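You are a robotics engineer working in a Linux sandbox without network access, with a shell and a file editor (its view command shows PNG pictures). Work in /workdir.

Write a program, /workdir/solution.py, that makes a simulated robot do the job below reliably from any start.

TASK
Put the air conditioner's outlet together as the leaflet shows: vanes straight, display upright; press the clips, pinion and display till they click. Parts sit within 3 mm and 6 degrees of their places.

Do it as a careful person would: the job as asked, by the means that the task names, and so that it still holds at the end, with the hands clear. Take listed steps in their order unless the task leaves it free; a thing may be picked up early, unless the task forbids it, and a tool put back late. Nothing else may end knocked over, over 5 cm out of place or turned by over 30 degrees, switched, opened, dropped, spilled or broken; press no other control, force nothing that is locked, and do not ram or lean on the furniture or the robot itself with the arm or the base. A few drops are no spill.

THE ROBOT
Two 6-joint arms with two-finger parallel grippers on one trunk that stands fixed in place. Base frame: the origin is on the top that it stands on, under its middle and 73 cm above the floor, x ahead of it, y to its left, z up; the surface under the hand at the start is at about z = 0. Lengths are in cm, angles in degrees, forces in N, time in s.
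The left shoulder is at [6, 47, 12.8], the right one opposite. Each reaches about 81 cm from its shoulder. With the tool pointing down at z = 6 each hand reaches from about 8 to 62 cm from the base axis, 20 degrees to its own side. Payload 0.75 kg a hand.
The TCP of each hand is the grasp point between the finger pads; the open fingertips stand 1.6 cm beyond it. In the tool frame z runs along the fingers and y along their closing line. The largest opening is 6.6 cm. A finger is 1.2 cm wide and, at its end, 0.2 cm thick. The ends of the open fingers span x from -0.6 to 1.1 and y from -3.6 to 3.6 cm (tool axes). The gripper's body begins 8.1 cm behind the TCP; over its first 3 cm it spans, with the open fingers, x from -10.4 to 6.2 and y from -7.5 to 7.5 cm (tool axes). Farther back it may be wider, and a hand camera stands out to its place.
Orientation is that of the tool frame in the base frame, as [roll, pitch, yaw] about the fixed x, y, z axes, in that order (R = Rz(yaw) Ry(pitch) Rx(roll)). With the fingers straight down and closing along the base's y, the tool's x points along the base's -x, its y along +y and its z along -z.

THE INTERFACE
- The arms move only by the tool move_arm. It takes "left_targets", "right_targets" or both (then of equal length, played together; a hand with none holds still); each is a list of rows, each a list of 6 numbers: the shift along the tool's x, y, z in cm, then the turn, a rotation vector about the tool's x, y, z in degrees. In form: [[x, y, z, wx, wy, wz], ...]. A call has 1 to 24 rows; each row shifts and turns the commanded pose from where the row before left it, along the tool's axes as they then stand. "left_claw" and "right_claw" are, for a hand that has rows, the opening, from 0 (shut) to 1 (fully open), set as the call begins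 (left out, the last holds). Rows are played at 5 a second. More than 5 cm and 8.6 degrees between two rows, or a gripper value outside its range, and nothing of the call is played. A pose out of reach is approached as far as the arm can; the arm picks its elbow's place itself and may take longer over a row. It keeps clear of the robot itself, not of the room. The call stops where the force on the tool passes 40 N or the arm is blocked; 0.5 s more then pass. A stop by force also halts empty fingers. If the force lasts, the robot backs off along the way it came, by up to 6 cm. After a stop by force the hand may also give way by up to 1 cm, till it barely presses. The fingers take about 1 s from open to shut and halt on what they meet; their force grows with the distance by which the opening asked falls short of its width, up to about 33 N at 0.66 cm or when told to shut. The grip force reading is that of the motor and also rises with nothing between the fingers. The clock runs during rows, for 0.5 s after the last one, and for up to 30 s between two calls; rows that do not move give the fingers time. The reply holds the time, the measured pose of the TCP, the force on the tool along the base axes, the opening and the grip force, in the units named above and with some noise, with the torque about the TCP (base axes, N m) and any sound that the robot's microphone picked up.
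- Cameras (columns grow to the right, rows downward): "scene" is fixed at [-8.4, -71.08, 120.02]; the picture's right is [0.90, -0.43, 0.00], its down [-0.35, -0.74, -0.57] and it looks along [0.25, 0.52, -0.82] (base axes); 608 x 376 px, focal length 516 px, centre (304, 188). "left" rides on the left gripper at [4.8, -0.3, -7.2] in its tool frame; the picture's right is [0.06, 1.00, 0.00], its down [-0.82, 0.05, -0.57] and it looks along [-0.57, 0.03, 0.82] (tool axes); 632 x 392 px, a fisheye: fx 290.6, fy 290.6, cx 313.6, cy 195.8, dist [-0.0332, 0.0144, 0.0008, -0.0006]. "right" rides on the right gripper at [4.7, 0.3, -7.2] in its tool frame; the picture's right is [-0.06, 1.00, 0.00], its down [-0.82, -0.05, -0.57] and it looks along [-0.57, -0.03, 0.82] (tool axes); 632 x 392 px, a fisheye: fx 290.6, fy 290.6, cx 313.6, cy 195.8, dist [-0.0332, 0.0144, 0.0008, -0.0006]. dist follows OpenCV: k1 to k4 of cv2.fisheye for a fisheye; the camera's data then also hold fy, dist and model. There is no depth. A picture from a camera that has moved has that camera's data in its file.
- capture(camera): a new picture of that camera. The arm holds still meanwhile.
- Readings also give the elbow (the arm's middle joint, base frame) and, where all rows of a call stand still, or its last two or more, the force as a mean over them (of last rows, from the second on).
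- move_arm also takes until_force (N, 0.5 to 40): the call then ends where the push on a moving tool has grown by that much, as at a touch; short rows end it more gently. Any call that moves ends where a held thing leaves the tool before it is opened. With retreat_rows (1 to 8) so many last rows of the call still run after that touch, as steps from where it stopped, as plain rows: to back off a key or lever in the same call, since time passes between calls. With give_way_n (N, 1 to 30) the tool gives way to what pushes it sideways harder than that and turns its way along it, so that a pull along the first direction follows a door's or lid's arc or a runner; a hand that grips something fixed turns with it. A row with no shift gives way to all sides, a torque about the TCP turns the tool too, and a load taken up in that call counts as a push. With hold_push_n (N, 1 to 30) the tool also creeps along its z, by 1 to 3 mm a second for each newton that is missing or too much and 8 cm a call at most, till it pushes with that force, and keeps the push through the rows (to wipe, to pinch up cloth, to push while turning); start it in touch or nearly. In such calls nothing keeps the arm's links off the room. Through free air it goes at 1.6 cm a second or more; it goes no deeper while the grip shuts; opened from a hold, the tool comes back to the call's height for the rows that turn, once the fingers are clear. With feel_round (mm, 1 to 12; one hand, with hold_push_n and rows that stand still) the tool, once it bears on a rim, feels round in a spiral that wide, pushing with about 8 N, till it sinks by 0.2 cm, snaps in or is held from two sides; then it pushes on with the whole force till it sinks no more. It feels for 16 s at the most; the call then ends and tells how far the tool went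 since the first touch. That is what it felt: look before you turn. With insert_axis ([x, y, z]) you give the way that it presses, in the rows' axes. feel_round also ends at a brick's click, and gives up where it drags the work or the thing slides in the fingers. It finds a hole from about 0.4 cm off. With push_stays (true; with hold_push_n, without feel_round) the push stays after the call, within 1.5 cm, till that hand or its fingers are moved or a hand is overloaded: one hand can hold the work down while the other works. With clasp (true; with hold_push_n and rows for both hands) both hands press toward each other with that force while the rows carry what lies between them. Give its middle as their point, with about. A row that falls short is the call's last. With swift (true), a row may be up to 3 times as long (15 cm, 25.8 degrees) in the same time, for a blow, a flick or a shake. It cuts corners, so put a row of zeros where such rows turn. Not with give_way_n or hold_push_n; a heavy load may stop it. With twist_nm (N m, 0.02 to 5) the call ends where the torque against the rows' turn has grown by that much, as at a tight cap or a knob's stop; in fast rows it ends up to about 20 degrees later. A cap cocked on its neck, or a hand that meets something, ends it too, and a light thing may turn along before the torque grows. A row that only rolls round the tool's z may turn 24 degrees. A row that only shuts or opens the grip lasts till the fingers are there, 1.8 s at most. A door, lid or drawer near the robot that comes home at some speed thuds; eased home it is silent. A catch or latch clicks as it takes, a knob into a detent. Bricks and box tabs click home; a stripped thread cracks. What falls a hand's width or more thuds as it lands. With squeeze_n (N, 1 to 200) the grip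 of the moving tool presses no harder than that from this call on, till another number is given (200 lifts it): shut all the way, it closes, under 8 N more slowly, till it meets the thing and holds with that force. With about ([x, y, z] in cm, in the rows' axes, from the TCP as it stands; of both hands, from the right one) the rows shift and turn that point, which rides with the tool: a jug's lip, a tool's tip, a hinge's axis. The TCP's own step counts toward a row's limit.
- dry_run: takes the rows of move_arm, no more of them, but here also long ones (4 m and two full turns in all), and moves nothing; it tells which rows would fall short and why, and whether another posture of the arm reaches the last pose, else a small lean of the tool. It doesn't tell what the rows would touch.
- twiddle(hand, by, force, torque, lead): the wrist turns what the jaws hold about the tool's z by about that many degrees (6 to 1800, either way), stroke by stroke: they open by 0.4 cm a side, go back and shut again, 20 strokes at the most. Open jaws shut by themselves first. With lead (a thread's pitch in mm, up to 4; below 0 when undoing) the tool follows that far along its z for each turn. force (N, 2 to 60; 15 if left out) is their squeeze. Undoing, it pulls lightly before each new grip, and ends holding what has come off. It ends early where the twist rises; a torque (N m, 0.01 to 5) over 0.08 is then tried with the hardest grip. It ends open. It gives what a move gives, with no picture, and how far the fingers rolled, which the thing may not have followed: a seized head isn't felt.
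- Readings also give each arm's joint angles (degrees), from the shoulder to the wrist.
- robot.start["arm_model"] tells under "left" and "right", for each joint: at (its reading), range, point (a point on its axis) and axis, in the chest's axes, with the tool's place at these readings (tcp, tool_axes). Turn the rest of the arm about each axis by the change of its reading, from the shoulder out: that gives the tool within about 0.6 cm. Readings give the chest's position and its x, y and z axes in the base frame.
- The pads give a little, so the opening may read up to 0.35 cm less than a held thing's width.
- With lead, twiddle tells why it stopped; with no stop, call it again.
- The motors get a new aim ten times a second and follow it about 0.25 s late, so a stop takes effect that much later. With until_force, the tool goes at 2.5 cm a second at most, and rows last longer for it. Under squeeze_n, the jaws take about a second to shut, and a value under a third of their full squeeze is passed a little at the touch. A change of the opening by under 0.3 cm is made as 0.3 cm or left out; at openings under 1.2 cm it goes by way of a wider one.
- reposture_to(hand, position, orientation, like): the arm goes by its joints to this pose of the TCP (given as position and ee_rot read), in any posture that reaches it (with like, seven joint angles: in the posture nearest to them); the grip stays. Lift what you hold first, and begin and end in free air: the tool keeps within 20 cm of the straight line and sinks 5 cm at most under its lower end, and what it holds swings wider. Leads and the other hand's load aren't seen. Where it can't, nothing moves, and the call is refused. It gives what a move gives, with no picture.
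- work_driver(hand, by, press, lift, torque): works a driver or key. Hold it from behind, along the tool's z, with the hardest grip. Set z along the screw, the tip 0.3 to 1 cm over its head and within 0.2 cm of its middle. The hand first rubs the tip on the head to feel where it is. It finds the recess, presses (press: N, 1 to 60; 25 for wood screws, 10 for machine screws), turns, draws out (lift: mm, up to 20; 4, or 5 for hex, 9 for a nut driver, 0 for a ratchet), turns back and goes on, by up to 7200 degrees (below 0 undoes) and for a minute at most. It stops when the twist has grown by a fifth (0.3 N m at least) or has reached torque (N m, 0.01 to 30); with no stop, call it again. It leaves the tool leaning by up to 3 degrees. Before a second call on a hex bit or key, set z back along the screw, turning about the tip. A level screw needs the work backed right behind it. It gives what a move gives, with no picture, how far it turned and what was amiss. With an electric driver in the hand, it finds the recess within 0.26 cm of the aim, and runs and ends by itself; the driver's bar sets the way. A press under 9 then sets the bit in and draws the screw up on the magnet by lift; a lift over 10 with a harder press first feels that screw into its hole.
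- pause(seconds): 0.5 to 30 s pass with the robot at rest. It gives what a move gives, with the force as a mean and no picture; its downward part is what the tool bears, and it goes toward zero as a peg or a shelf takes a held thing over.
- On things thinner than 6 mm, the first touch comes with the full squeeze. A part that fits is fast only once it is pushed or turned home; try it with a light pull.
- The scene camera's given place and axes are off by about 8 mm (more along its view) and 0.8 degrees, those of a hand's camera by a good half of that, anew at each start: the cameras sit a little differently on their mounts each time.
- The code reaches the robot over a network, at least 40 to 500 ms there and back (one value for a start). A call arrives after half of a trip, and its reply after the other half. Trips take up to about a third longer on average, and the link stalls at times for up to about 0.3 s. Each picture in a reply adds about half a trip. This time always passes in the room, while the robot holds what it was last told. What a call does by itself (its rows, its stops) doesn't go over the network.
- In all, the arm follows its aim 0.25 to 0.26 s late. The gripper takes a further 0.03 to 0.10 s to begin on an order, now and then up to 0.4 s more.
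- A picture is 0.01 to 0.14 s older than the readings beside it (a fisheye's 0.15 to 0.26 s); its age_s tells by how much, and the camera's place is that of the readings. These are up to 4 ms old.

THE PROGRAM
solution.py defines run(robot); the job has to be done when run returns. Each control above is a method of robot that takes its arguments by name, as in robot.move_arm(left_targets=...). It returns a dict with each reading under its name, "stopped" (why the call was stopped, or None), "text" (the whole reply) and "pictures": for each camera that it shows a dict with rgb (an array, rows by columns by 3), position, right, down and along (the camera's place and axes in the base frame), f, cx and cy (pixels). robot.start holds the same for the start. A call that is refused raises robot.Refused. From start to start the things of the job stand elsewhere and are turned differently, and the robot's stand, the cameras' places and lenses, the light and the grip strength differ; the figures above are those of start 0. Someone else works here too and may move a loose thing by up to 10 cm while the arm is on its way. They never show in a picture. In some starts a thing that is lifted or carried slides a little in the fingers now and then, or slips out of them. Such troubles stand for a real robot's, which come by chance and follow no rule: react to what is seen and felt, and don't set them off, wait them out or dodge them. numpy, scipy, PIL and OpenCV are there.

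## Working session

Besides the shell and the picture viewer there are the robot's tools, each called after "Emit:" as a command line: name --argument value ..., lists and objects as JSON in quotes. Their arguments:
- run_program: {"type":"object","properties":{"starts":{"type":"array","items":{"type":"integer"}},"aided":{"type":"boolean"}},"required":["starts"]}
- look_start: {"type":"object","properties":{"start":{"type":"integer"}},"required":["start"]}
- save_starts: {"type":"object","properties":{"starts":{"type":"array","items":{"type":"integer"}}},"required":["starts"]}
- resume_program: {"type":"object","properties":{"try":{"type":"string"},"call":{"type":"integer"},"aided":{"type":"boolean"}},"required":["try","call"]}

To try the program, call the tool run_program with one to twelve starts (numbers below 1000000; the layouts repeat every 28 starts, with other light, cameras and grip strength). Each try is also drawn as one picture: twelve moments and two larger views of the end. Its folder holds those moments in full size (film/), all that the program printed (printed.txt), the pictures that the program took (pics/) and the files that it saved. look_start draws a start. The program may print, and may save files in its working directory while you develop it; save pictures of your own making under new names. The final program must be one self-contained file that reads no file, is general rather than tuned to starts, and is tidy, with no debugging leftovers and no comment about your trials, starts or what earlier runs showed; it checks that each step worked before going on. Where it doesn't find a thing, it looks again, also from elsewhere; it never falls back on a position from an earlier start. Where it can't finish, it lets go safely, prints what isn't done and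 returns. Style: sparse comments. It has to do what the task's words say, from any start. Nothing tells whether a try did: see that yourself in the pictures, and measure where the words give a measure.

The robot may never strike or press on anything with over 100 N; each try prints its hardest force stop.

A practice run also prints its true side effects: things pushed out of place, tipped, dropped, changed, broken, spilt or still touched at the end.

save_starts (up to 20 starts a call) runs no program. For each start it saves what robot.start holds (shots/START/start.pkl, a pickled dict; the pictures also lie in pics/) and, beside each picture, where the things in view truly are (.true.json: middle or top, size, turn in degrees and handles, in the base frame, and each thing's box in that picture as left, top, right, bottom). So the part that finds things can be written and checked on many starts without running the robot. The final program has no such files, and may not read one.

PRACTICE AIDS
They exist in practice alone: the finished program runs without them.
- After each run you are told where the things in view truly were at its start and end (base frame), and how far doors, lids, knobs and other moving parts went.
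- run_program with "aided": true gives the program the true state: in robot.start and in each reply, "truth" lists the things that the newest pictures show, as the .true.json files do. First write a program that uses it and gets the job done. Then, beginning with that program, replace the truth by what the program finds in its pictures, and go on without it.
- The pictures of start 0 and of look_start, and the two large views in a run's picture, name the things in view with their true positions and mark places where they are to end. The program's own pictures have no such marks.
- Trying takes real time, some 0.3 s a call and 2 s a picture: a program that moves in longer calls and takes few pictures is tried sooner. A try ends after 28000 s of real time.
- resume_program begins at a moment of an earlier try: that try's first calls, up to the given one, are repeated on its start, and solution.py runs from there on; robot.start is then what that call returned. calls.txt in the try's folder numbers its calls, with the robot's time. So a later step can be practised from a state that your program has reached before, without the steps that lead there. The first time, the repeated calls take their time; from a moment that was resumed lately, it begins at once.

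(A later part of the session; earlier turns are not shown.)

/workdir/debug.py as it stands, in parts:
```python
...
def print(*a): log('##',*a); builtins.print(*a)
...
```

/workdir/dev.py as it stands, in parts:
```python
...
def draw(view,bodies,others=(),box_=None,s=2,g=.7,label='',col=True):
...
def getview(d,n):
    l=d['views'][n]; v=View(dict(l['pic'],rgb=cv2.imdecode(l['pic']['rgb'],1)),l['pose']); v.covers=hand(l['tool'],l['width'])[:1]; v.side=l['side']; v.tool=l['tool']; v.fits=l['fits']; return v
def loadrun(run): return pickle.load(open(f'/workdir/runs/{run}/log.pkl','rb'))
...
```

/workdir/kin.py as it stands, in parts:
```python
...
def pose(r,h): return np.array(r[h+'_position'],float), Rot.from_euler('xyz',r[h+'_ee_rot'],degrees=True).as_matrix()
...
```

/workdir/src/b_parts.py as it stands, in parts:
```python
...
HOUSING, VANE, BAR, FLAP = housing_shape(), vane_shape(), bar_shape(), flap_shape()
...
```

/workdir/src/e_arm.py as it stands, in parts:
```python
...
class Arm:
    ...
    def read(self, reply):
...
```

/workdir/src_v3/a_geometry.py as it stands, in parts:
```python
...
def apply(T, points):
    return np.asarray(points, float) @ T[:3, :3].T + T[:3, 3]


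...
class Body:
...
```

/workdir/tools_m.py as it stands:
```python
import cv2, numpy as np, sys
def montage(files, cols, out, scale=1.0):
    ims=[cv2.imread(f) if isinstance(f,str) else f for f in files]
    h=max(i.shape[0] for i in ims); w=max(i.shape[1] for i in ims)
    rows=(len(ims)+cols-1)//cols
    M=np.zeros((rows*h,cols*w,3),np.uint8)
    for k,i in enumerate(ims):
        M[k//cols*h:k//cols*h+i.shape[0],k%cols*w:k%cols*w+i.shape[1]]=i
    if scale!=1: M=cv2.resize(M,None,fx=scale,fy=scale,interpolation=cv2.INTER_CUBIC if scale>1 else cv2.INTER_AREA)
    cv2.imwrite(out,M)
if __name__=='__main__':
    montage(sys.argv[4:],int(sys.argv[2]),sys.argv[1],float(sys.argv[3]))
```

Emit:
run_program --starts '[28,35,39,41,44,55,58,59,60,61]'

```text
start 28: the program ran to its end; ended at 2384 s after 1486 calls; force stops 0; side effects: none; picture: runs/026_start28/film.png
truly, at the start (base frame, cm): air vane middle [22.9, 42.9, 3.5], turned -76.0 degrees; air vane middle [23.9, 38.8, 3.5], turned -76.0 degrees; air vane middle [24.9, 34.7, 3.5], turned -76.0 degrees; air vane middle [26.0, 30.6, 3.5], turned -76.0 degrees; air vane middle [31.4, 45.0, 3.5], turned -76.0 degrees; air vane middle [32.4, 40.9, 3.5], turned -76.0 degrees; air vane middle [33.5, 36.9, 3.5], turned -76.0 degrees; air vane middle [34.5, 32.8, 3.5], turned -76.0 degrees; link bar middle [14.5, -24.4, 1.2], turned -15.0 degrees; link bar middle [38.8, -30.8, 1.2], turned -8.0 degrees; louvre flap middle [41.8, 5.3, 1.6], turned -98.0 degrees; swing motor middle [8.5, -12.9, 1.5], turned 8.0 degrees; bearing clip middle [38.3, -26.1, 0.6], turned -58.0 degrees; bearing clip middle [13.1, 4.2, 0.6], turned 68.0 degrees; drive pinion middle [55.0, -31.3, 0.9], turned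 -172.0 degrees; display module middle [32.3, -41.0, 1.1], turned 98.0 degrees
truly, at the end (base frame, cm): air vane middle [29.8, -3.0, 3.5], turned -92.0 degrees; air vane middle [29.8, -10.0, 3.5], turned -92.0 degrees; air vane middle [29.8, 8.5, 3.5], turned -90.0 degrees; air vane middle [29.8, 15.5, 3.5], turned -91.0 degrees; air vane middle [29.8, 0.5, 3.5], turned -92.0 degrees; air vane middle [29.8, -6.5, 3.5], turned -92.0 degrees; air vane middle [29.8, 5.0, 3.5], turned -90.0 degrees; air vane middle [29.8, 12.0, 3.5], turned -90.0 degrees; link bar middle [31.6, 10.4, 5.2], turned -90.0 degrees; link bar middle [31.7, -4.8, 5.2], turned 90.0 degrees; louvre flap middle [22.7, 2.5, 3.2], turned -90.0 degrees; swing motor middle [29.4, -15.3, 2.3], turned -89.0 degrees; bearing clip middle [24.0, -12.4, 3.6], turned 90.0 degrees; bearing clip middle [24.0, 17.8, 3.6], turned -90.0 degrees; drive pinion middle [29.8, -15.3, 3.7], turned -16.0 degrees; display module middle [29.0, 20.8, 1.9], turned -90.0 degrees
The outlet is put together.
MB 275 cpu 118 calls 1325 pics 159 clock 2384

start 35: the program ran to its end; ended at 2294 s after 1713 calls; force stops 0; side effects: none; picture: runs/026_start35/film.png
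truly, at the start (base frame, cm): air vane middle [19.6, 38.2, 3.5], turned -70.0 degrees; air vane middle [21.0, 34.3, 3.5], turned -70.0 degrees; air vane middle [22.4, 30.3, 3.5], turned -70.0 degrees; air vane middle [23.9, 26.4, 3.5], turned -70.0 degrees; air vane middle [27.8, 41.2, 3.5], turned -70.0 degrees; air vane middle [29.3, 37.3, 3.5], turned -70.0 degrees; air vane middle [30.7, 33.3, 3.5], turned -70.0 degrees; air vane middle [32.1, 29.4, 3.5], turned -70.0 degrees; link bar middle [51.4, -29.1, 1.2], turned -166.0 degrees; link bar middle [26.5, 5.3, 2.0], turned -84.0 degrees; louvre flap middle [40.4, 3.5, 1.6], turned -89.0 degrees; swing motor middle [57.3, -37.5, 1.5], turned 149.0 degrees; bearing clip middle [18.6, -45.9, 0.6], turned 72.0 degrees; bearing clip middle [39.7, -22.7, 0.6], turned 79.0 degrees; drive pinion middle [10.0, -34.2, 0.9], turned 65.0 degrees; display module middle [40.3, -37.9, 1.1], turned 9.0 degrees
truly, at the end (base frame, cm): air vane middle [29.8, -8.0, 3.5], turned -90.0 degrees; air vane middle [29.8, -15.0, 3.5], turned -89.0 degrees; air vane middle [29.8, 3.5, 3.5], turned -90.0 degrees; air vane middle [29.8, 10.5, 3.5], turned -90.0 degrees; air vane middle [29.8, -4.5, 3.5], turned -90.0 degrees; air vane middle [29.8, -11.5, 3.5], turned -89.0 degrees; air vane middle [29.8, 0.0, 3.5], turned -90.0 degrees; air vane middle [29.8, 7.0, 3.5], turned -90.0 degrees; link bar middle [31.6, -9.9, 5.2], turned -90.0 degrees; link bar middle [31.7, 5.3, 5.2], turned -90.0 degrees; louvre flap middle [22.6, -2.5, 3.2], turned -90.0 degrees; swing motor middle [29.3, -20.3, 2.3], turned -89.0 degrees; bearing clip middle [24.0, -17.4, 3.6], turned -90.0 degrees; bearing clip middle [24.0, 12.8, 3.6], turned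 -90.0 degrees; drive pinion middle [29.7, -20.3, 3.7], turned 12.0 degrees; display module middle [29.0, 15.8, 1.9], turned -90.0 degrees
The outlet is put together.
MB 279 cpu 136 calls 1528 pics 183 clock 2294

start 39: the program ran to its end; ended at 2487 s after 1585 calls; force stops 0; side effects: none; picture: runs/026_start39/film.png
truly, at the start (base frame, cm): air vane middle [12.3, 31.8, 3.5], turned -63.0 degrees; air vane middle [14.1, 28.1, 3.5], turned -63.0 degrees; air vane middle [16.0, 24.3, 3.5], turned -63.0 degrees; air vane middle [17.9, 20.5, 3.5], turned -63.0 degrees; air vane middle [20.1, 35.7, 3.5], turned -63.0 degrees; air vane middle [22.0, 32.0, 3.5], turned -63.0 degrees; air vane middle [23.9, 28.2, 3.5], turned -63.0 degrees; air vane middle [25.8, 24.5, 3.5], turned -63.0 degrees; link bar middle [22.4, -40.7, 2.4], turned -76.0 degrees; link bar middle [51.8, -36.3, 1.2], turned 156.0 degrees; louvre flap middle [40.2, 1.4, 1.6], turned -97.0 degrees; swing motor middle [45.6, -45.6, 1.5], turned 5.0 degrees; bearing clip middle [28.8, -49.7, 0.6], turned -91.0 degrees; bearing clip middle [19.1, -7.6, 0.6], turned 31.0 degrees; drive pinion middle [40.9, -26.0, 0.9], turned 36.0 degrees; display module middle [5.6, -15.3, 1.1], turned -56.0 degrees
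truly, at the end (base frame, cm): air vane middle [29.8, -8.0, 3.5], turned -90.0 degrees; air vane middle [29.8, -15.0, 3.5], turned -90.0 degrees; air vane middle [29.8, 3.5, 3.5], turned -90.0 degrees; air vane middle [29.8, 7.0, 3.5], turned -90.0 degrees; air vane middle [29.8, -4.5, 3.5], turned -90.0 degrees; air vane middle [29.8, -11.5, 3.5], turned -89.0 degrees; air vane middle [29.8, 0.0, 3.5], turned -89.0 degrees; air vane middle [29.8, 10.5, 3.5], turned -90.0 degrees; link bar middle [31.6, 5.2, 5.2], turned 90.0 degrees; link bar middle [31.6, -9.7, 5.2], turned -90.0 degrees; louvre flap middle [22.7, -2.4, 3.2], turned -90.0 degrees; swing motor middle [29.4, -20.3, 2.3], turned -89.0 degrees; bearing clip middle [24.0, -17.4, 3.6], turned 90.0 degrees; bearing clip middle [24.0, 12.8, 3.6], turned -93.0 degrees; drive pinion middle [29.8, -20.3, 3.7], turned 79.0 degrees; display module middle [29.0, 15.8, 1.9], turned -90.0 degrees
the right arm has no free way
The outlet is put together.
MB 277 cpu 140 calls 1411 pics 174 clock 2487

start 41: the program ran to its end; ended at 2052 s after 1544 calls; force stops 0; side effects: none; picture: runs/026_start41/film.png
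truly, at the start (base frame, cm): air vane middle [32.6, 41.6, 3.5], turned -90.0 degrees; air vane middle [32.6, 37.4, 3.5], turned -90.0 degrees; air vane middle [32.7, 33.2, 3.5], turned -90.0 degrees; air vane middle [32.7, 29.0, 3.5], turned -90.0 degrees; air vane middle [41.4, 41.6, 3.5], turned -90.0 degrees; air vane middle [41.4, 37.4, 3.5], turned -90.0 degrees; air vane middle [41.5, 33.2, 3.5], turned -90.0 degrees; air vane middle [41.5, 29.0, 3.5], turned -90.0 degrees; link bar middle [32.0, -45.6, 1.2], turned -20.0 degrees; link bar middle [9.2, -30.8, 1.2], turned -43.0 degrees; louvre flap middle [37.9, 4.2, 1.6], turned -86.0 degrees; bearing clip middle [38.8, -15.8, 0.6], turned -102.0 degrees; bearing clip middle [30.5, -8.1, 0.6], turned -79.0 degrees; drive pinion middle [14.4, -22.5, 0.9], turned -110.0 degrees; display module middle [36.4, -22.2, 1.1], turned -4.0 degrees; louvre rest middle [37.9, 4.2, 0.6], turned -86.0 degrees
truly, at the end (base frame, cm): air vane middle [24.8, -3.0, 3.5], turned -90.0 degrees; air vane middle [24.8, -10.0, 3.5], turned -89.0 degrees; air vane middle [24.8, 12.0, 3.5], turned -90.0 degrees; air vane middle [24.8, 15.5, 3.5], turned -90.0 degrees; air vane middle [24.8, 0.5, 3.5], turned -90.0 degrees; air vane middle [24.8, -6.5, 3.5], turned -90.0 degrees; air vane middle [24.8, 5.0, 3.5], turned -90.0 degrees; air vane middle [24.8, 8.5, 3.5], turned -90.0 degrees; link bar middle [26.7, -4.8, 5.2], turned 90.0 degrees; link bar middle [26.6, 10.4, 5.2], turned 89.0 degrees; louvre flap middle [17.6, 2.7, 3.2], turned -90.0 degrees; swing motor middle [24.3, -15.3, 2.3], turned -89.0 degrees; bearing clip middle [19.0, -12.4, 3.6], turned 90.0 degrees; bearing clip middle [19.0, 17.8, 3.6], turned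 90.0 degrees; drive pinion middle [24.7, -15.3, 3.7], turned -128.0 degrees; display module middle [24.0, 20.8, 1.9], turned -90.0 degrees
The outlet is put together.
MB 272 cpu 126 calls 1381 pics 165 clock 2052

start 44: the program ran to its end; ended at 2226 s after 1775 calls; force stops 0; side effects: none; picture: runs/026_start44/film.png
truly, at the start (base frame, cm): air vane middle [16.7, 36.5, 3.5], turned -89.0 degrees; air vane middle [16.8, 32.3, 3.5], turned -89.0 degrees; air vane middle [16.9, 28.1, 3.5], turned -89.0 degrees; air vane middle [17.0, 23.9, 3.5], turned -89.0 degrees; air vane middle [25.5, 36.6, 3.5], turned -89.0 degrees; air vane middle [25.6, 32.4, 3.5], turned -89.0 degrees; air vane middle [25.7, 28.2, 3.5], turned -89.0 degrees; air vane middle [25.8, 24.0, 3.5], turned -89.0 degrees; link bar middle [26.8, -5.3, 2.0], turned -124.0 degrees; link bar middle [32.5, -35.7, 2.3], turned -30.0 degrees; louvre flap middle [40.3, -10.6, 1.6], turned -91.0 degrees; swing motor middle [42.5, -43.0, 1.5], turned 149.0 degrees; bearing clip middle [18.4, -43.6, 0.6], turned 114.0 degrees; bearing clip middle [21.3, -28.5, 0.6], turned 52.0 degrees; drive pinion middle [15.9, -20.8, 0.9], turned -144.0 degrees; display module middle [34.4, -47.9, 1.1], turned -159.0 degrees
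truly, at the end (base frame, cm): air vane middle [29.8, -4.5, 3.5], turned -90.0 degrees; air vane middle [29.8, -11.5, 3.5], turned -90.0 degrees; air vane middle [29.8, 0.0, 3.5], turned -90.0 degrees; air vane middle [29.8, 7.0, 3.5], turned -89.0 degrees; air vane middle [29.8, -8.0, 3.5], turned -90.0 degrees; air vane middle [29.8, -15.0, 3.5], turned -90.0 degrees; air vane middle [29.8, 3.5, 3.5], turned -90.0 degrees; air vane middle [29.8, 10.5, 3.5], turned -89.0 degrees; link bar middle [31.6, 5.2, 5.2], turned -90.0 degrees; link bar middle [31.6, -9.8, 5.2], turned 90.0 degrees; louvre flap middle [22.7, -2.3, 3.2], turned -90.0 degrees; swing motor middle [29.4, -20.3, 2.3], turned -90.0 degrees; bearing clip middle [24.0, -17.4, 3.6], turned 90.0 degrees; bearing clip middle [24.0, 12.8, 3.6], turned -90.0 degrees; drive pinion middle [29.8, -20.3, 3.7], turned -165.0 degrees; display module middle [29.0, 15.8, 1.9], turned -90.0 degrees
the left arm has no free way
the left arm has no free way
the left arm has no free way
The outlet is put together.
MB 278 cpu 159 calls 1544 pics 182 clock 2226

start 55: the program ran to its end; ended at 2553 s after 1719 calls; force stops 0; side effects: none; picture: runs/026_start55/film.png
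truly, at the start (base frame, cm): air vane middle [14.5, 33.7, 3.5], turned -55.0 degrees; air vane middle [16.9, 30.3, 3.5], turned -55.0 degrees; air vane middle [19.3, 26.8, 3.5], turned -55.0 degrees; air vane middle [21.8, 23.4, 3.5], turned -55.0 degrees; air vane middle [21.7, 38.7, 3.5], turned -55.0 degrees; air vane middle [24.1, 35.3, 3.5], turned -55.0 degrees; air vane middle [26.5, 31.9, 3.5], turned -55.0 degrees; air vane middle [29.0, 28.4, 3.5], turned -55.0 degrees; link bar middle [40.6, -24.1, 1.2], turned 20.0 degrees; link bar middle [18.3, -22.4, 0.6], turned -80.0 degrees; louvre flap middle [41.4, -2.3, 1.6], turned -90.0 degrees; swing motor middle [35.7, -37.9, 1.5], turned -65.0 degrees; bearing clip middle [35.3, 5.7, 0.6], turned 117.0 degrees; bearing clip middle [54.5, -27.0, 0.6], turned -99.0 degrees; drive pinion middle [30.3, -44.3, 0.9], turned -155.0 degrees; display module middle [45.8, -43.8, 1.1], turned 77.0 degrees
truly, at the end (base frame, cm): air vane middle [29.8, -8.0, 3.5], turned -91.0 degrees; air vane middle [29.8, -15.0, 3.5], turned -90.0 degrees; air vane middle [29.8, 3.5, 3.5], turned -90.0 degrees; air vane middle [29.8, 10.5, 3.5], turned -89.0 degrees; air vane middle [29.8, -4.5, 3.5], turned -91.0 degrees; air vane middle [29.8, -11.5, 3.5], turned -90.0 degrees; air vane middle [29.8, 0.0, 3.5], turned -89.0 degrees; air vane middle [29.8, 7.0, 3.5], turned -90.0 degrees; link bar middle [31.6, 5.2, 5.2], turned 90.0 degrees; link bar middle [31.7, -9.8, 5.2], turned -90.0 degrees; louvre flap middle [22.6, -2.1, 3.2], turned -90.0 degrees; swing motor middle [29.4, -20.3, 2.3], turned -89.0 degrees; bearing clip middle [24.0, 12.8, 3.6], turned -90.0 degrees; bearing clip middle [24.0, -17.4, 3.6],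 turned 90.0 degrees; drive pinion middle [29.8, -20.3, 3.7], turned -137.0 degrees; display module middle [29.0, 15.8, 1.9], turned -90.0 degrees
the pinion would not go in
The outlet is put together.
MB 276 cpu 129 calls 1549 pics 179 clock 2553

start 58: the program ran to its end; ended at 3020 s after 1811 calls; force stops 0; side effects: none; picture: runs/026_start58/film.png
truly, at the start (base frame, cm): air vane middle [17.9, 36.2, 3.5], turned -77.0 degrees; air vane middle [18.8, 32.1, 3.5], turned -77.0 degrees; air vane middle [19.8, 28.0, 3.5], turned -77.0 degrees; air vane middle [20.7, 23.9, 3.5], turned -77.0 degrees; air vane middle [26.4, 38.2, 3.5], turned -77.0 degrees; air vane middle [27.4, 34.1, 3.5], turned -77.0 degrees; air vane middle [28.3, 30.0, 3.5], turned -77.0 degrees; air vane middle [29.3, 25.9, 3.5], turned -77.0 degrees; link bar middle [24.1, -45.3, 1.2], turned 140.0 degrees; link bar middle [17.3, -23.9, 1.2], turned -74.0 degrees; louvre flap middle [41.0, 4.7, 1.6], turned -85.0 degrees; swing motor middle [57.5, -22.1, 1.5], turned -65.0 degrees; bearing clip middle [35.0, -37.4, 0.6], turned 155.0 degrees; bearing clip middle [31.7, -24.4, 0.6], turned 14.0 degrees; drive pinion middle [48.0, 1.3, 0.9], turned -154.0 degrees; display module middle [41.2, -46.8, 1.1], turned -139.0 degrees
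truly, at the end (base frame, cm): air vane middle [29.8, -8.0, 3.5], turned -90.0 degrees; air vane middle [29.8, -15.0, 3.5], turned -89.0 degrees; air vane middle [29.8, 3.5, 3.5], turned -91.0 degrees; air vane middle [29.8, 7.0, 3.5], turned -91.0 degrees; air vane middle [29.8, -4.5, 3.5], turned -91.0 degrees; air vane middle [29.8, -11.5, 3.5], turned -90.0 degrees; air vane middle [29.8, 0.0, 3.5], turned -91.0 degrees; air vane middle [29.8, 10.5, 3.5], turned -91.0 degrees; link bar middle [31.6, -9.7, 5.2], turned -90.0 degrees; link bar middle [31.6, 5.3, 5.2], turned -90.0 degrees; louvre flap middle [22.6, -2.2, 3.2], turned -90.0 degrees; swing motor middle [29.4, -20.3, 2.3], turned -89.0 degrees; bearing clip middle [24.0, -17.4, 3.6], turned 90.0 degrees; bearing clip middle [24.0, 12.8, 3.6], turned -90.0 degrees; drive pinion middle [29.8, -20.3, 3.7], turned -133.0 degrees; display module middle [29.0, 15.8, 1.9], turned -90.0 degrees
the left arm has no free way
the left arm has no free way
the left arm would meet the robot
The outlet is put together.
MB 278 cpu 173 calls 1586 pics 189 clock 3020

start 59: the program ran to its end; ended at 2156 s after 1625 calls; force stops 0; side effects: none; picture: runs/026_start59/film.png
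truly, at the start (base frame, cm): air vane middle [34.3, 41.9, 3.5], turned -122.0 degrees; air vane middle [32.1, 38.3, 3.5], turned -122.0 degrees; air vane middle [29.8, 34.7, 3.5], turned -122.0 degrees; air vane middle [27.6, 31.2, 3.5], turned -122.0 degrees; air vane middle [41.8, 37.2, 3.5], turned -122.0 degrees; air vane middle [39.5, 33.7, 3.5], turned -122.0 degrees; air vane middle [37.3, 30.1, 3.5], turned -122.0 degrees; air vane middle [35.1, 26.5, 3.5], turned -122.0 degrees; link bar middle [39.6, -49.7, 1.2], turned -33.0 degrees; link bar middle [52.0, -42.7, 1.2], turned -77.0 degrees; louvre flap middle [45.9, -0.5, 1.6], turned -89.0 degrees; swing motor middle [41.9, -34.4, 1.5], turned -65.0 degrees; bearing clip middle [39.6, -6.4, 0.6], turned 5.0 degrees; bearing clip middle [18.2, -17.0, 0.6], turned 60.0 degrees; drive pinion middle [19.5, -26.4, 0.9], turned -37.0 degrees; display module middle [56.6, -30.0, 1.1], turned -65.0 degrees
truly, at the end (base frame, cm): air vane middle [29.8, -4.5, 3.5], turned -90.0 degrees; air vane middle [29.8, -11.5, 3.5], turned -89.0 degrees; air vane middle [29.8, 0.0, 3.5], turned -90.0 degrees; air vane middle [29.8, 7.0, 3.5], turned -90.0 degrees; air vane middle [29.8, -8.0, 3.5], turned -90.0 degrees; air vane middle [29.8, -15.0, 3.5], turned -90.0 degrees; air vane middle [29.8, 3.5, 3.5], turned -90.0 degrees; air vane middle [29.8, 10.5, 3.5], turned -90.0 degrees; link bar middle [31.6, -9.7, 5.2], turned 90.0 degrees; link bar middle [31.6, 5.3, 5.2], turned 90.0 degrees; louvre flap middle [22.6, -2.1, 3.2], turned -90.0 degrees; swing motor middle [29.4, -20.4, 2.3], turned -90.0 degrees; bearing clip middle [24.0, 12.8, 3.6], turned -90.0 degrees; bearing clip middle [24.0, -17.4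, 3.6], turned 90.0 degrees; drive pinion middle [29.8, -20.4, 3.7], turned -55.0 degrees; display module middle [29.0, 15.8, 1.9], turned -90.0 degrees
The outlet is put together.
MB 278 cpu 137 calls 1454 pics 172 clock 2156

start 60: the program ran to its end; ended at 2327 s after 1743 calls; force stops 0; side effects: none; picture: runs/026_start60/film.png
truly, at the start (base frame, cm): air vane middle [20.3, 41.4, 3.5], turned -71.0 degrees; air vane middle [21.6, 37.4, 3.5], turned -71.0 degrees; air vane middle [23.0, 33.4, 3.5], turned -71.0 degrees; air vane middle [24.3, 29.5, 3.5], turned -71.0 degrees; air vane middle [28.6, 44.2, 3.5], turned -71.0 degrees; air vane middle [29.9, 40.2, 3.5], turned -71.0 degrees; air vane middle [31.3, 36.3, 3.5], turned -71.0 degrees; air vane middle [32.6, 32.3, 3.5], turned -71.0 degrees; link bar middle [9.1, -17.1, 1.2], turned 41.0 degrees; link bar middle [24.9, -42.1, 1.2], turned 68.0 degrees; louvre flap middle [35.1, 6.7, 1.6], turned -84.0 degrees; swing motor middle [49.0, -28.5, 1.5], turned -159.0 degrees; bearing clip middle [21.9, -23.1, 0.6], turned -165.0 degrees; bearing clip middle [35.3, -15.1, 0.6], turned -32.0 degrees; drive pinion middle [13.3, 12.3, 0.9], turned 81.0 degrees; display module middle [30.5, -26.6, 1.1], turned -105.0 degrees
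truly, at the end (base frame, cm): air vane middle [24.8, -3.0, 3.5], turned -90.0 degrees; air vane middle [24.8, -10.0, 3.5], turned -89.0 degrees; air vane middle [24.8, 12.0, 3.5], turned -91.0 degrees; air vane middle [24.8, 15.5, 3.5], turned -90.0 degrees; air vane middle [24.8, 0.5, 3.5], turned -90.0 degrees; air vane middle [24.8, -6.5, 3.5], turned -90.0 degrees; air vane middle [24.8, 5.0, 3.5], turned -90.0 degrees; air vane middle [24.8, 8.5, 3.5], turned -90.0 degrees; link bar middle [26.7, 10.2, 5.2], turned 90.0 degrees; link bar middle [26.7, -4.8, 5.2], turned 90.0 degrees; louvre flap middle [9.2, 9.6, 0.5], turned -99.0 degrees; swing motor middle [49.0, -28.5, 1.5], turned -159.0 degrees; bearing clip middle [21.9, -23.1, 0.6], turned -165.0 degrees; bearing clip middle [35.3, -15.1, 0.6], turned -32.0 degrees; drive pinion middle [13.3, 12.3, 0.9], turned 81.0 degrees; display module middle [30.5, -26.6, 1.1], turned -105.0 degrees
the right arm has no free way
the right arm has no free way
the right arm has no free way
the right arm has no free way
the right arm has no free way
the flap would not go in
the flap would not go in
the flap would not go in
Stopped: there is no way to bring the flap to its place
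Not done: flap, left clip, right clip, motor, pinion, display
MB 218 cpu 102 calls 1602 pics 158 clock 2327

start 61: the program ran to its end; ended at 2629 s after 1539 calls; force stops 0; side effects: none; picture: runs/026_start61/film.png
truly, at the start (base frame, cm): air vane middle [26.8, 36.5, 3.5], turned -78.0 degrees; air vane middle [27.7, 32.4, 3.5], turned -78.0 degrees; air vane middle [28.6, 28.3, 3.5], turned -78.0 degrees; air vane middle [29.5, 24.2, 3.5], turned -78.0 degrees; air vane middle [35.4, 38.4, 3.5], turned -78.0 degrees; air vane middle [36.3, 34.3, 3.5], turned -78.0 degrees; air vane middle [37.2, 30.2, 3.5], turned -78.0 degrees; air vane middle [38.1, 26.1, 3.5], turned -78.0 degrees; link bar middle [18.5, -35.6, 1.2], turned 99.0 degrees; link bar middle [13.2, -8.5, 1.2], turned -46.0 degrees; louvre flap middle [45.2, -0.2, 1.6], turned -94.0 degrees; swing motor middle [37.9, -51.6, 1.5], turned 155.0 degrees; bearing clip middle [14.8, -6.7, 0.6], turned -51.0 degrees; bearing clip middle [42.8, -38.1, 0.6], turned 68.0 degrees; drive pinion middle [37.7, -17.7, 0.9], turned 6.0 degrees; display module middle [58.8, -30.1, 1.1], turned -145.0 degrees
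truly, at the end (base frame, cm): air vane middle [29.8, -8.0, 3.5], turned -90.0 degrees; air vane middle [29.8, -15.0, 3.5], turned -90.0 degrees; air vane middle [29.8, 7.0, 3.5], turned -90.0 degrees; air vane middle [29.8, 10.5, 3.5], turned -90.0 degrees; air vane middle [29.8, -4.5, 3.5], turned -90.0 degrees; air vane middle [29.8, -11.5, 3.5], turned -90.0 degrees; air vane middle [29.8, 0.0, 3.5], turned -90.0 degrees; air vane middle [29.8, 3.5, 3.5], turned -90.0 degrees; link bar middle [31.6, -9.8, 5.2], turned 90.0 degrees; link bar middle [31.7, 5.3, 5.2], turned -90.0 degrees; louvre flap middle [22.6, -2.1, 3.2], turned -90.0 degrees; swing motor middle [29.4, -20.3, 2.3], turned -89.0 degrees; bearing clip middle [24.0, 12.8, 3.6], turned -90.0 degrees; bearing clip middle [24.0, -17.4, 3.6], turned -91.0 degrees; drive pinion middle [29.8, -20.3, 3.7], turned 26.0 degrees; display module middle [29.0, 15.8, 1.9], turned -90.0 degrees
The outlet is put together.
MB 278 cpu 110 calls 1378 pics 164 clock 2628
```

```bash
cd /workdir; grep -v "  cmd\|steer\|> rise" runs/026_start60/log.txt | sed -n '/PLAN flap/,$p' | uniq -c | cut -c6-150 | head -150
```

```text
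 1 PLAN flap t1389 c882 left from [35.3  3.   1.9] lean (1, 2) w 4.49 -> [19.2  2.7  3. ] lean (0, 0) slop 0 up 0 SEAT
 1 [126 l c886 H 0.79 d[ 0.71 -0.07 -0.27]]
 1      check FLAP 0.49 sup 0.60 shown 0.53 [ 0.41  0.19 -0.31  1.07 -0.15  1.2 ] [35.73  3.21  1.59]
 1      check FLAP 0.37 sup 0.43 shown 0.89 [-0.45 -0.01 -0.49  3.18  1.3  -1.37] [36.78 -5.36  2.12]
 1      check FLAP 0.39 sup 0.45 shown 0.88 [-0.15 -0.01 -0.47 -1.97 -0.43  0.08] [36.63 -5.35  1.65]
 1      check FLAP 0.04 sup 0.08 shown 0.60 [ 0.06 -0.07  0.05 -0.17  0.04 -0.07] [39.01  8.37  2.01]
 1      check FLAP 0.02 sup 0.05 shown 0.49 [-0.13  0.02  0.12 -0.87  0.5  -1.56] [38.27  8.64  2.61]
 1      fingers 6.29 -> 6.30 f 0 moved [ 0.4  0.8 -1.7]
 1      fingers 0.00 -> 4.37 f 33 moved [ 0.5  0.3 -0.3]
 1 [127 l c902]
 1      grip 0.56 of 0.55 0.56 [ 0.    0.    0.04  0.01 -0.08 -0.34] w 4.37
 1    > insert
 1 [128 l c905 H 0.90 d[-0.08  0.33 -0.52]]
 1      grip 0.62 of 0.53 [-0.   -0.    0.   -0.    0.01 -0.01] w 4.37
 1 [129 l c910 H 0.94 d[ 0.03  0.22 -0.32]]
 1      grip 0.58 of 0.55 [ 0.   -0.    0.   -0.    0.04  0.02] w 4.37
 1 [130 l c935 H 0.91 d[-0.03  0.12 -0.25]]
 1      grip 0.63 of 0.62 [ 0.    0.   -0.01  0.01  2.17 -0.1 ] w 4.37
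 1 [131 l c961 H 0.94 d[-0.03  0.1  -0.16]]
 1      grip 0.58 of 0.57 [-0.    0.   -0.02  0.    1.34 -0.02] w 4.37
 1 [132 l c989 H 0.91 d[ 0.06 -0.1  -0.06]]
 1      grip 0.58 of 0.53 [-0.    0.   -0.01  0.    1.45 -0.07] w 4.36
 1 [133 l c1018 H 0.94 d[-0.02  0.15 -0.22]]
 1      grip 0.58 of 0.58 [-0.    0.   -0.02  0.    1.66 -0.06] w 4.36
 1 [134 l c1046 H 0.93 d[-0.05 -0.01 -0.18]]
 1      grip 0.63 of 0.61 [ 0.    0.   -0.01  0.01  1.7  -0.01] w 4.36
 1 [135 l c1070 H 0.89 d[ 0.14 -0.22  0.02]]
 1      grip 0.62 of 0.60 [-0.    0.   -0.01 -0.    1.52 -0.01] w 4.36
 1 [136 l c1096 H 0.91 d[-0.06  0.15 -0.28]]
 1      grip 0.59 of 0.56 [-0.    0.   -0.    0.01  1.52  0.01] w 4.36
 1 ## the flap would not go in
 1    > take_stock
 1 [137 l c1118 H 0.80 d[ 0.08  1.31 -1.54]]
 1      grip 0.60 of 0.60 0.62 [ 0.07  0.04  0.07  0.09  6.66 -2.15] w 4.36
 1 PLAN flap t1699 c1118 left from [9.6 5.8 6.6] lean (2, 0) w 4.49 -> [19.2  2.7  3. ] lean (20, 0) slop 0 up 0 SEAT
 1    > insert
 1 [138 l c1121]
 1      grip 0.54 of 0.57 [ 0.    0.    0.    0.03 -0.01 -0.  ] w 4.36
 1 [139 l c1126 H 0.89 d[-0.07 -0.02 -0.42]]
 1      grip 0.59 of 0.39 0.49 [ 0.24 -0.04 -0.12  0.3  -2.19  2.08] w 4.34
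 1 [140 l c1155 H 0.88 d[ 0.02 -0.26  0.05]]
 1      grip 0.64 of 0.61 [-0.    0.01 -0.03 -0.04  1.45 -0.07] w 4.34
 1 [141 l c1184 H 0.88 d[-0.    0.12 -0.23]]
 1      grip 0.62 of 0.59 [-0.    0.01 -0.02  0.01  1.49  0.03] w 4.34
 1 [142 l c1211]
 1      grip 0.61 of 0.55 [-0.    0.01 -0.01  0.01  1.11  0.08] w 4.33
 1 [143 l c1242 H 0.87 d[-0.09  0.16 -0.27]]
 1      grip 0.60 of 0.59 [-0.    0.   -0.    0.03  1.54  0.07] w 4.32
 1 [144 l c1270 H 0.86 d[ 0.    0.29 -0.33]]
 1      grip 0.68 of 0.65 [-0.    0.01 -0.    0.01  1.5   0.04] w 4.31
 1 [145 l c1296 H 0.82 d[ 0.05  0.45 -1.95]]
 1      grip 0.69 of 0.66 [ 0.    0.01  0.    0.    1.6  -0.01] w 4.31
 1 [146 l c1325 H 0.86 d[ 0.04  0.21 -0.26]]
 1      grip 0.69 of 0.63 [-0.    0.01 -0.    0.    1.19  0.02] w 4.31
 1 ## the flap would not go in
 1    > take_stock
 1 [147 l c1345 H 0.78 d[ 0.14  0.12 -0.33]]
 1      grip 0.66 of 0.67 [ 0.    0.01  0.   -0.03  1.42 -0.04] w 4.30
 1 PLAN flap t1988 c1345 left from [9.6 5.7 7. ] lean (-2, 0) w 4.49 -> [19.2  2.7  3. ] lean (25, 0) slop 0 up 0 SEAT
 1    > insert
 1 [148 l c1348]
 1      grip 0.75 of 0.73 [ 0.   -0.    0.    0.01  0.02  0.03] w 4.30
 1 [149 l c1352 H 0.85 d[ 0.01  0.2  -0.27]]
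 1      grip 0.76 of 0.70 [-0.    0.   -0.    0.01 -0.13  0.02] w 4.30
 1 [150 l c1383 H 0.83 d[-0.01  0.02 -0.15]]
 1      grip 0.64 of 0.63 [-0.    0.01 -0.01  0.04  0.46  0.11] w 4.30
 1 [151 l c1413]
 1      grip 0.77 of 0.70 [-0.    0.01 -0.01  0.04  0.34  0.1 ] w 4.28
 1 [152 l c1440 H 0.83 d[ 0.14 -0.12  0.11]]
 1      grip 0.72 of 0.71 [-0.    0.01 -0.01 -0.06  1.53 -0.07] w 4.28
 1 [153 l c1473]
 1      grip 0.75 of 0.67 [ 0.    0.01  0.   -0.02  0.65 -0.01] w 4.27
 1 [154 l c1499]
 1      grip 0.82 of 0.74 [-0.    0.02 -0.   -0.08  1.14 -0.08] w 4.26
 1 [155 l c1530]
 1      grip 0.69 of 0.60 [-0.    0.01 -0.01 -0.05  0.53 -0.03] w 4.25
 1 [156 l c1561]
 1      grip 0.67 of 0.60 [-0.    0.01 -0.01 -0.02  0.57  0.04] w 4.24
 1 ## the flap would not go in
 1    > take_stock
 1 [157 l c1583 H 0.79 d[-0.09  0.13 -0.25]]
 1      grip 1.00 of 1.00 [-0.    0.02 -0.   -0.05  0.71  0.01] w 4.22
 1 ## Stopped: there is no way to bring the flap to its place
 1    > shed
 1    REPLY left stopped in row 1 (left hand): the held thing left the tool; the commanded pose is now the measured one ['stopped in row 1 (left 
 1    > let_go
 1      fingers 1.10 -> 1.10 f 0 moved [0.1 0.1 0. ]
 1      fingers 6.60 -> 6.58 f 0 moved [ 0.  -0.9  3.6]
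 1 ## Not done: flap, left clip, right clip, motor, pinion, display
 1 ## MB 218 cpu 102 calls 1602 pics 158 clock 2327
```

View /workdir/runs/026_start60/film.png

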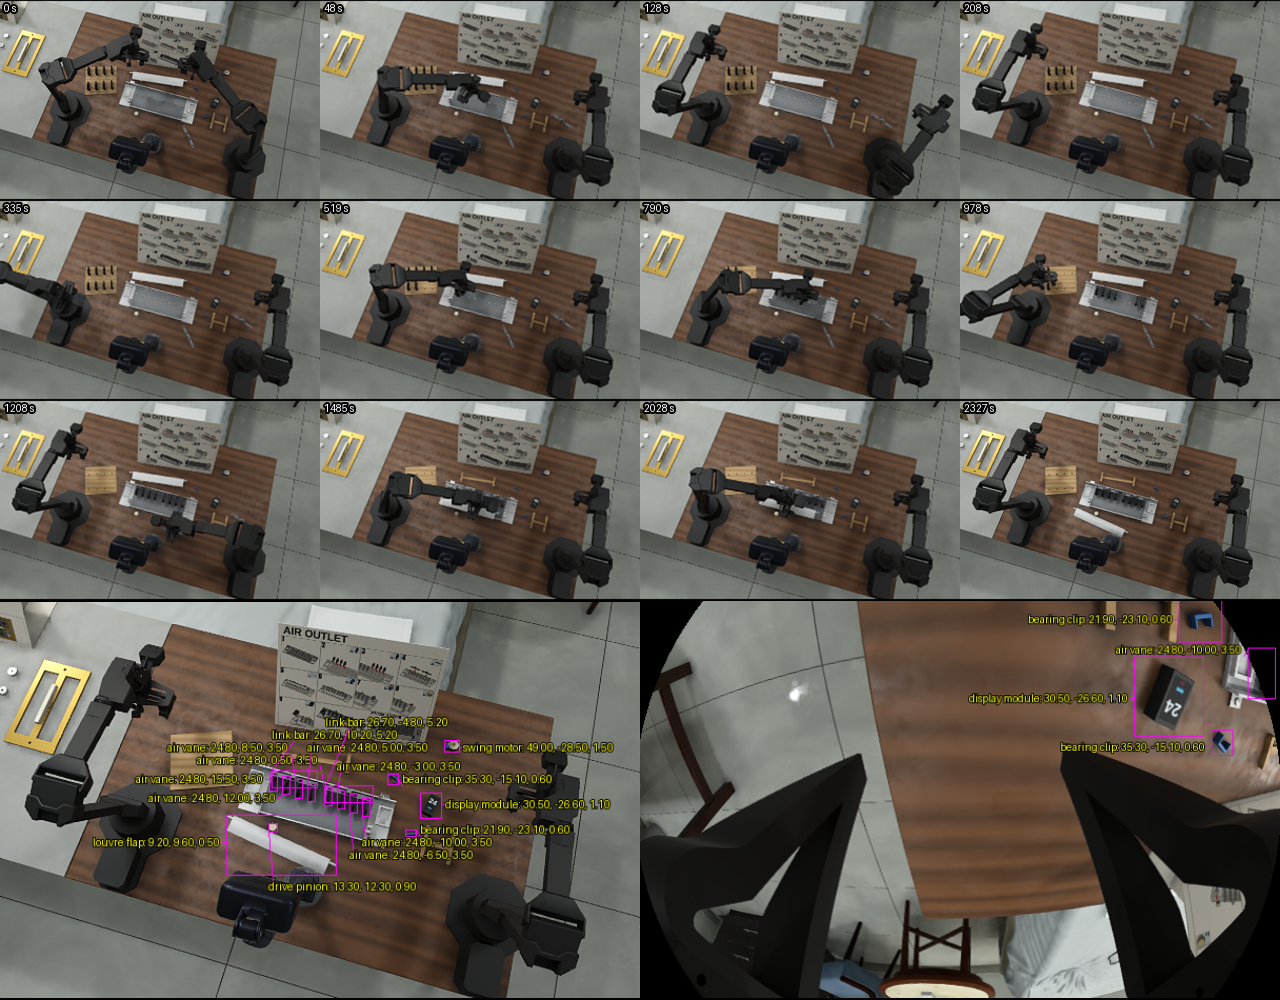

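```bash
cd /workdir; export OMP_NUM_THREADS=1 OPENBLAS_NUM_THREADS=1; sed -n '1,/PLAN/p' runs/026_start60/log.txt | grep -A4 "> inspect" | cut -c1-140; cat > tmp/t.py <<'E'
exec(open('/workdir/dev.py').read())
d=loadrun('026_start60')
ns=[]
for l in d['views'][:70]:
    fs=[f for f in l['fits'] if f[0]=='FLAP']
    if fs: print(l['n'],l['side'],[('%.2f'%f[2],apply(l['pose']@f[1],FLAP.centre).round(1)) for f in fs]); ns.append((max(f[2] for f in fs),l['n']))
ims=[]
for n in [n for _,n in sorted(ns)[-3:]]+[126]:
    v=getview(d,n); f=max((f for f in v.fits if f[0]=='FLAP'),key=lambda f:f[2])
    ims.append(draw(v,[Body(FLAP,v.pose@f[1])],v.covers,None,s=1.2,g=1,label='%d %.2f'%(n,f[2])))
montage(ims,2,'tmp/m.png')
E
python3 tmp/t.py
```

```text
26 right [('0.59', array([ 37. , -56.9,   2. ])), ('0.49', array([ 36.9, -56.9,   2.1]))]
27 right [('0.31', array([ 53.7, -57. ,   0.5])), ('0.46', array([ 53.7, -57. ,   0.5])), ('0.39', array([ 67.7, -18.1,   1.5])), ('0.46', array([ 67.7, -18. ,   1.7]))]
28 right [('0.25', array([ 27.4, -56.8,   2.1])), ('0.41', array([ 23.9, -56.9,   1.5])), ('0.45', array([ 24. , -56.9,   1.5]))]
29 right [('0.89', array([34.1,  5.1,  2.6])), ('0.75', array([34.3,  5.2,  2.6])), ('0.25', array([30. , -6.3,  1.9]))]
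30 right [('0.08', array([ 68.2, -53.8,   1. ])), ('0.12', array([ 67.7, -10.9,   1.4]))]
31 right [('0.41', array([ 54.8, -55.2,   1.8])), ('0.53', array([ 54.8, -55.4,   2. ])), ('0.17', array([ 64. , -17.4,   2.6]))]
32 left [('0.87', array([35.6,  7.3,  1.2])), ('1.00', array([35.4,  7.3,  1.4])), ('0.21', array([54.4, 15.7,  2.7]))]
33 right [('0.72', array([ 27.8, -56.7,   1.6])), ('0.74', array([ 28.2, -56.7,   1.5]))]
34 left [('0.38', array([38.2, 19. ,  2.1])), ('0.43', array([34.3,  8.8,  2.4]))]
35 left [('0.63', array([35.2,  7.9,  1.2])), ('0.80', array([35.3,  7.5,  2. ])), ('0.25', array([64. , 21.1,  1.1]))]
36 right [('0.69', array([ 38. , -56.3,   2.5])), ('1.00', array([ 38. , -56.3,   2.5]))]
37 right [('0.94', array([35.5,  7. ,  1. ])), ('0.80', array([35.3,  6.8,  1.6])), ('0.46', array([54.1, 10.3,  3.5])), ('0.24', array([54. , 10.2,  3.3]))]
38 right [('0.92', array([35.9,  6.9,  1.1])), ('0.63', array([35.9,  7. ,  1.1])), ('0.23', array([31.5, -4.7,  1.6]))]
39 left [('0.62', array([35. ,  8.8,  2.3])), ('0.47', array([34.7,  8.5,  2.1])), ('0.26', array([59.6, 21.4,  2.4]))]
40 right [('0.62', array([ 44.5, -56.9,   1.3])), ('0.58', array([ 44.5, -56.8,   1.4])), ('0.31', array([ 61.3, -56.6,   2.7]))]
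41 right [('0.70', array([ 26.5, -56.6,   3.2])), ('0.64', array([ 26.6, -56.6,   3.2])), ('0.24', array([  9.6, -57. ,   1.7]))]
42 left [('0.15', array([37.5,  6.7,  1.7])), ('0.31', array([31. ,  6.1,  4. ]))]
43 left [('0.33', array([67. , 39.6,  1.6])), ('0.47', array([67.4, 39.5,  1.8])), ('0.15', array([60.8, -0.9,  5.6]))]
44 right [('0.45', array([ 62.5, -56.1,   1.2])), ('0.49', array([ 62.5, -56.2,   1.2])), ('0.14', array([ 62.5, -23. ,   2.3]))]
45 left [('0.57', array([36.3, -8.6,  2.4])), ('0.58', array([36.1, -8.6,  2.2])), ('0.22', array([38. ,  2.8,  2.5]))]
46 right [('0.94', array([35.5,  7. ,  1.2])), ('0.66', array([35.5,  7. ,  1.4])), ('0.51', array([ 45.9, -55.2,   2.2])), ('0.45', array([ 45.9, -55.6,   2.5]))]
47 right [('0.38', array([ 19.7, -56.5,   3. ])), ('0.36', array([ 19.8, -56.5,   3. ])), ('0.06', array([ 10.9, -62.6,   2.8]))]
49 right [('0.19', array([  4.9, -57.8,   1.9])), ('0.05', array([  3.8, -57. ,   4.5]))]
50 left [('0.80', array([35.4,  3. ,  1.8])), ('1.00', array([35.3,  3. ,  1.9])), ('0.10', array([39.9,  1.3,  1.6]))]
51 right [('0.59', array([ 29.3, -56.6,   1.8])), ('0.60', array([ 29.3, -56.6,   1.8])), ('0.22', array([33.9,  2.3,  1.9]))]
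52 left [('0.65', array([34.9,  7.9,  2.3])), ('0.78', array([35. ,  7.8,  2.2])), ('0.33', array([58.8,  7.7,  1.8])), ('0.23', array([58.8,  7.6,  1.8]))]
53 left [('0.73', array([36.8,  2.3,  0.9])), ('0.77', array([36.6,  2.1,  1. ])), ('0.43', array([34.5,  1.6,  2.4]))]
55 right [('0.90', array([36.4,  8.2,  0.8])), ('0.76', array([36.4,  8.2,  0.7])), ('0.28', array([38.8,  3.3,  2.2]))]
56 left [('0.72', array([35.4,  5.9,  1.4])), ('0.96', array([35.4,  6.3,  1.3])), ('0.51', array([64. , 35.4,  2.9])), ('0.37', array([64.2, 35.4,  3.2]))]
```

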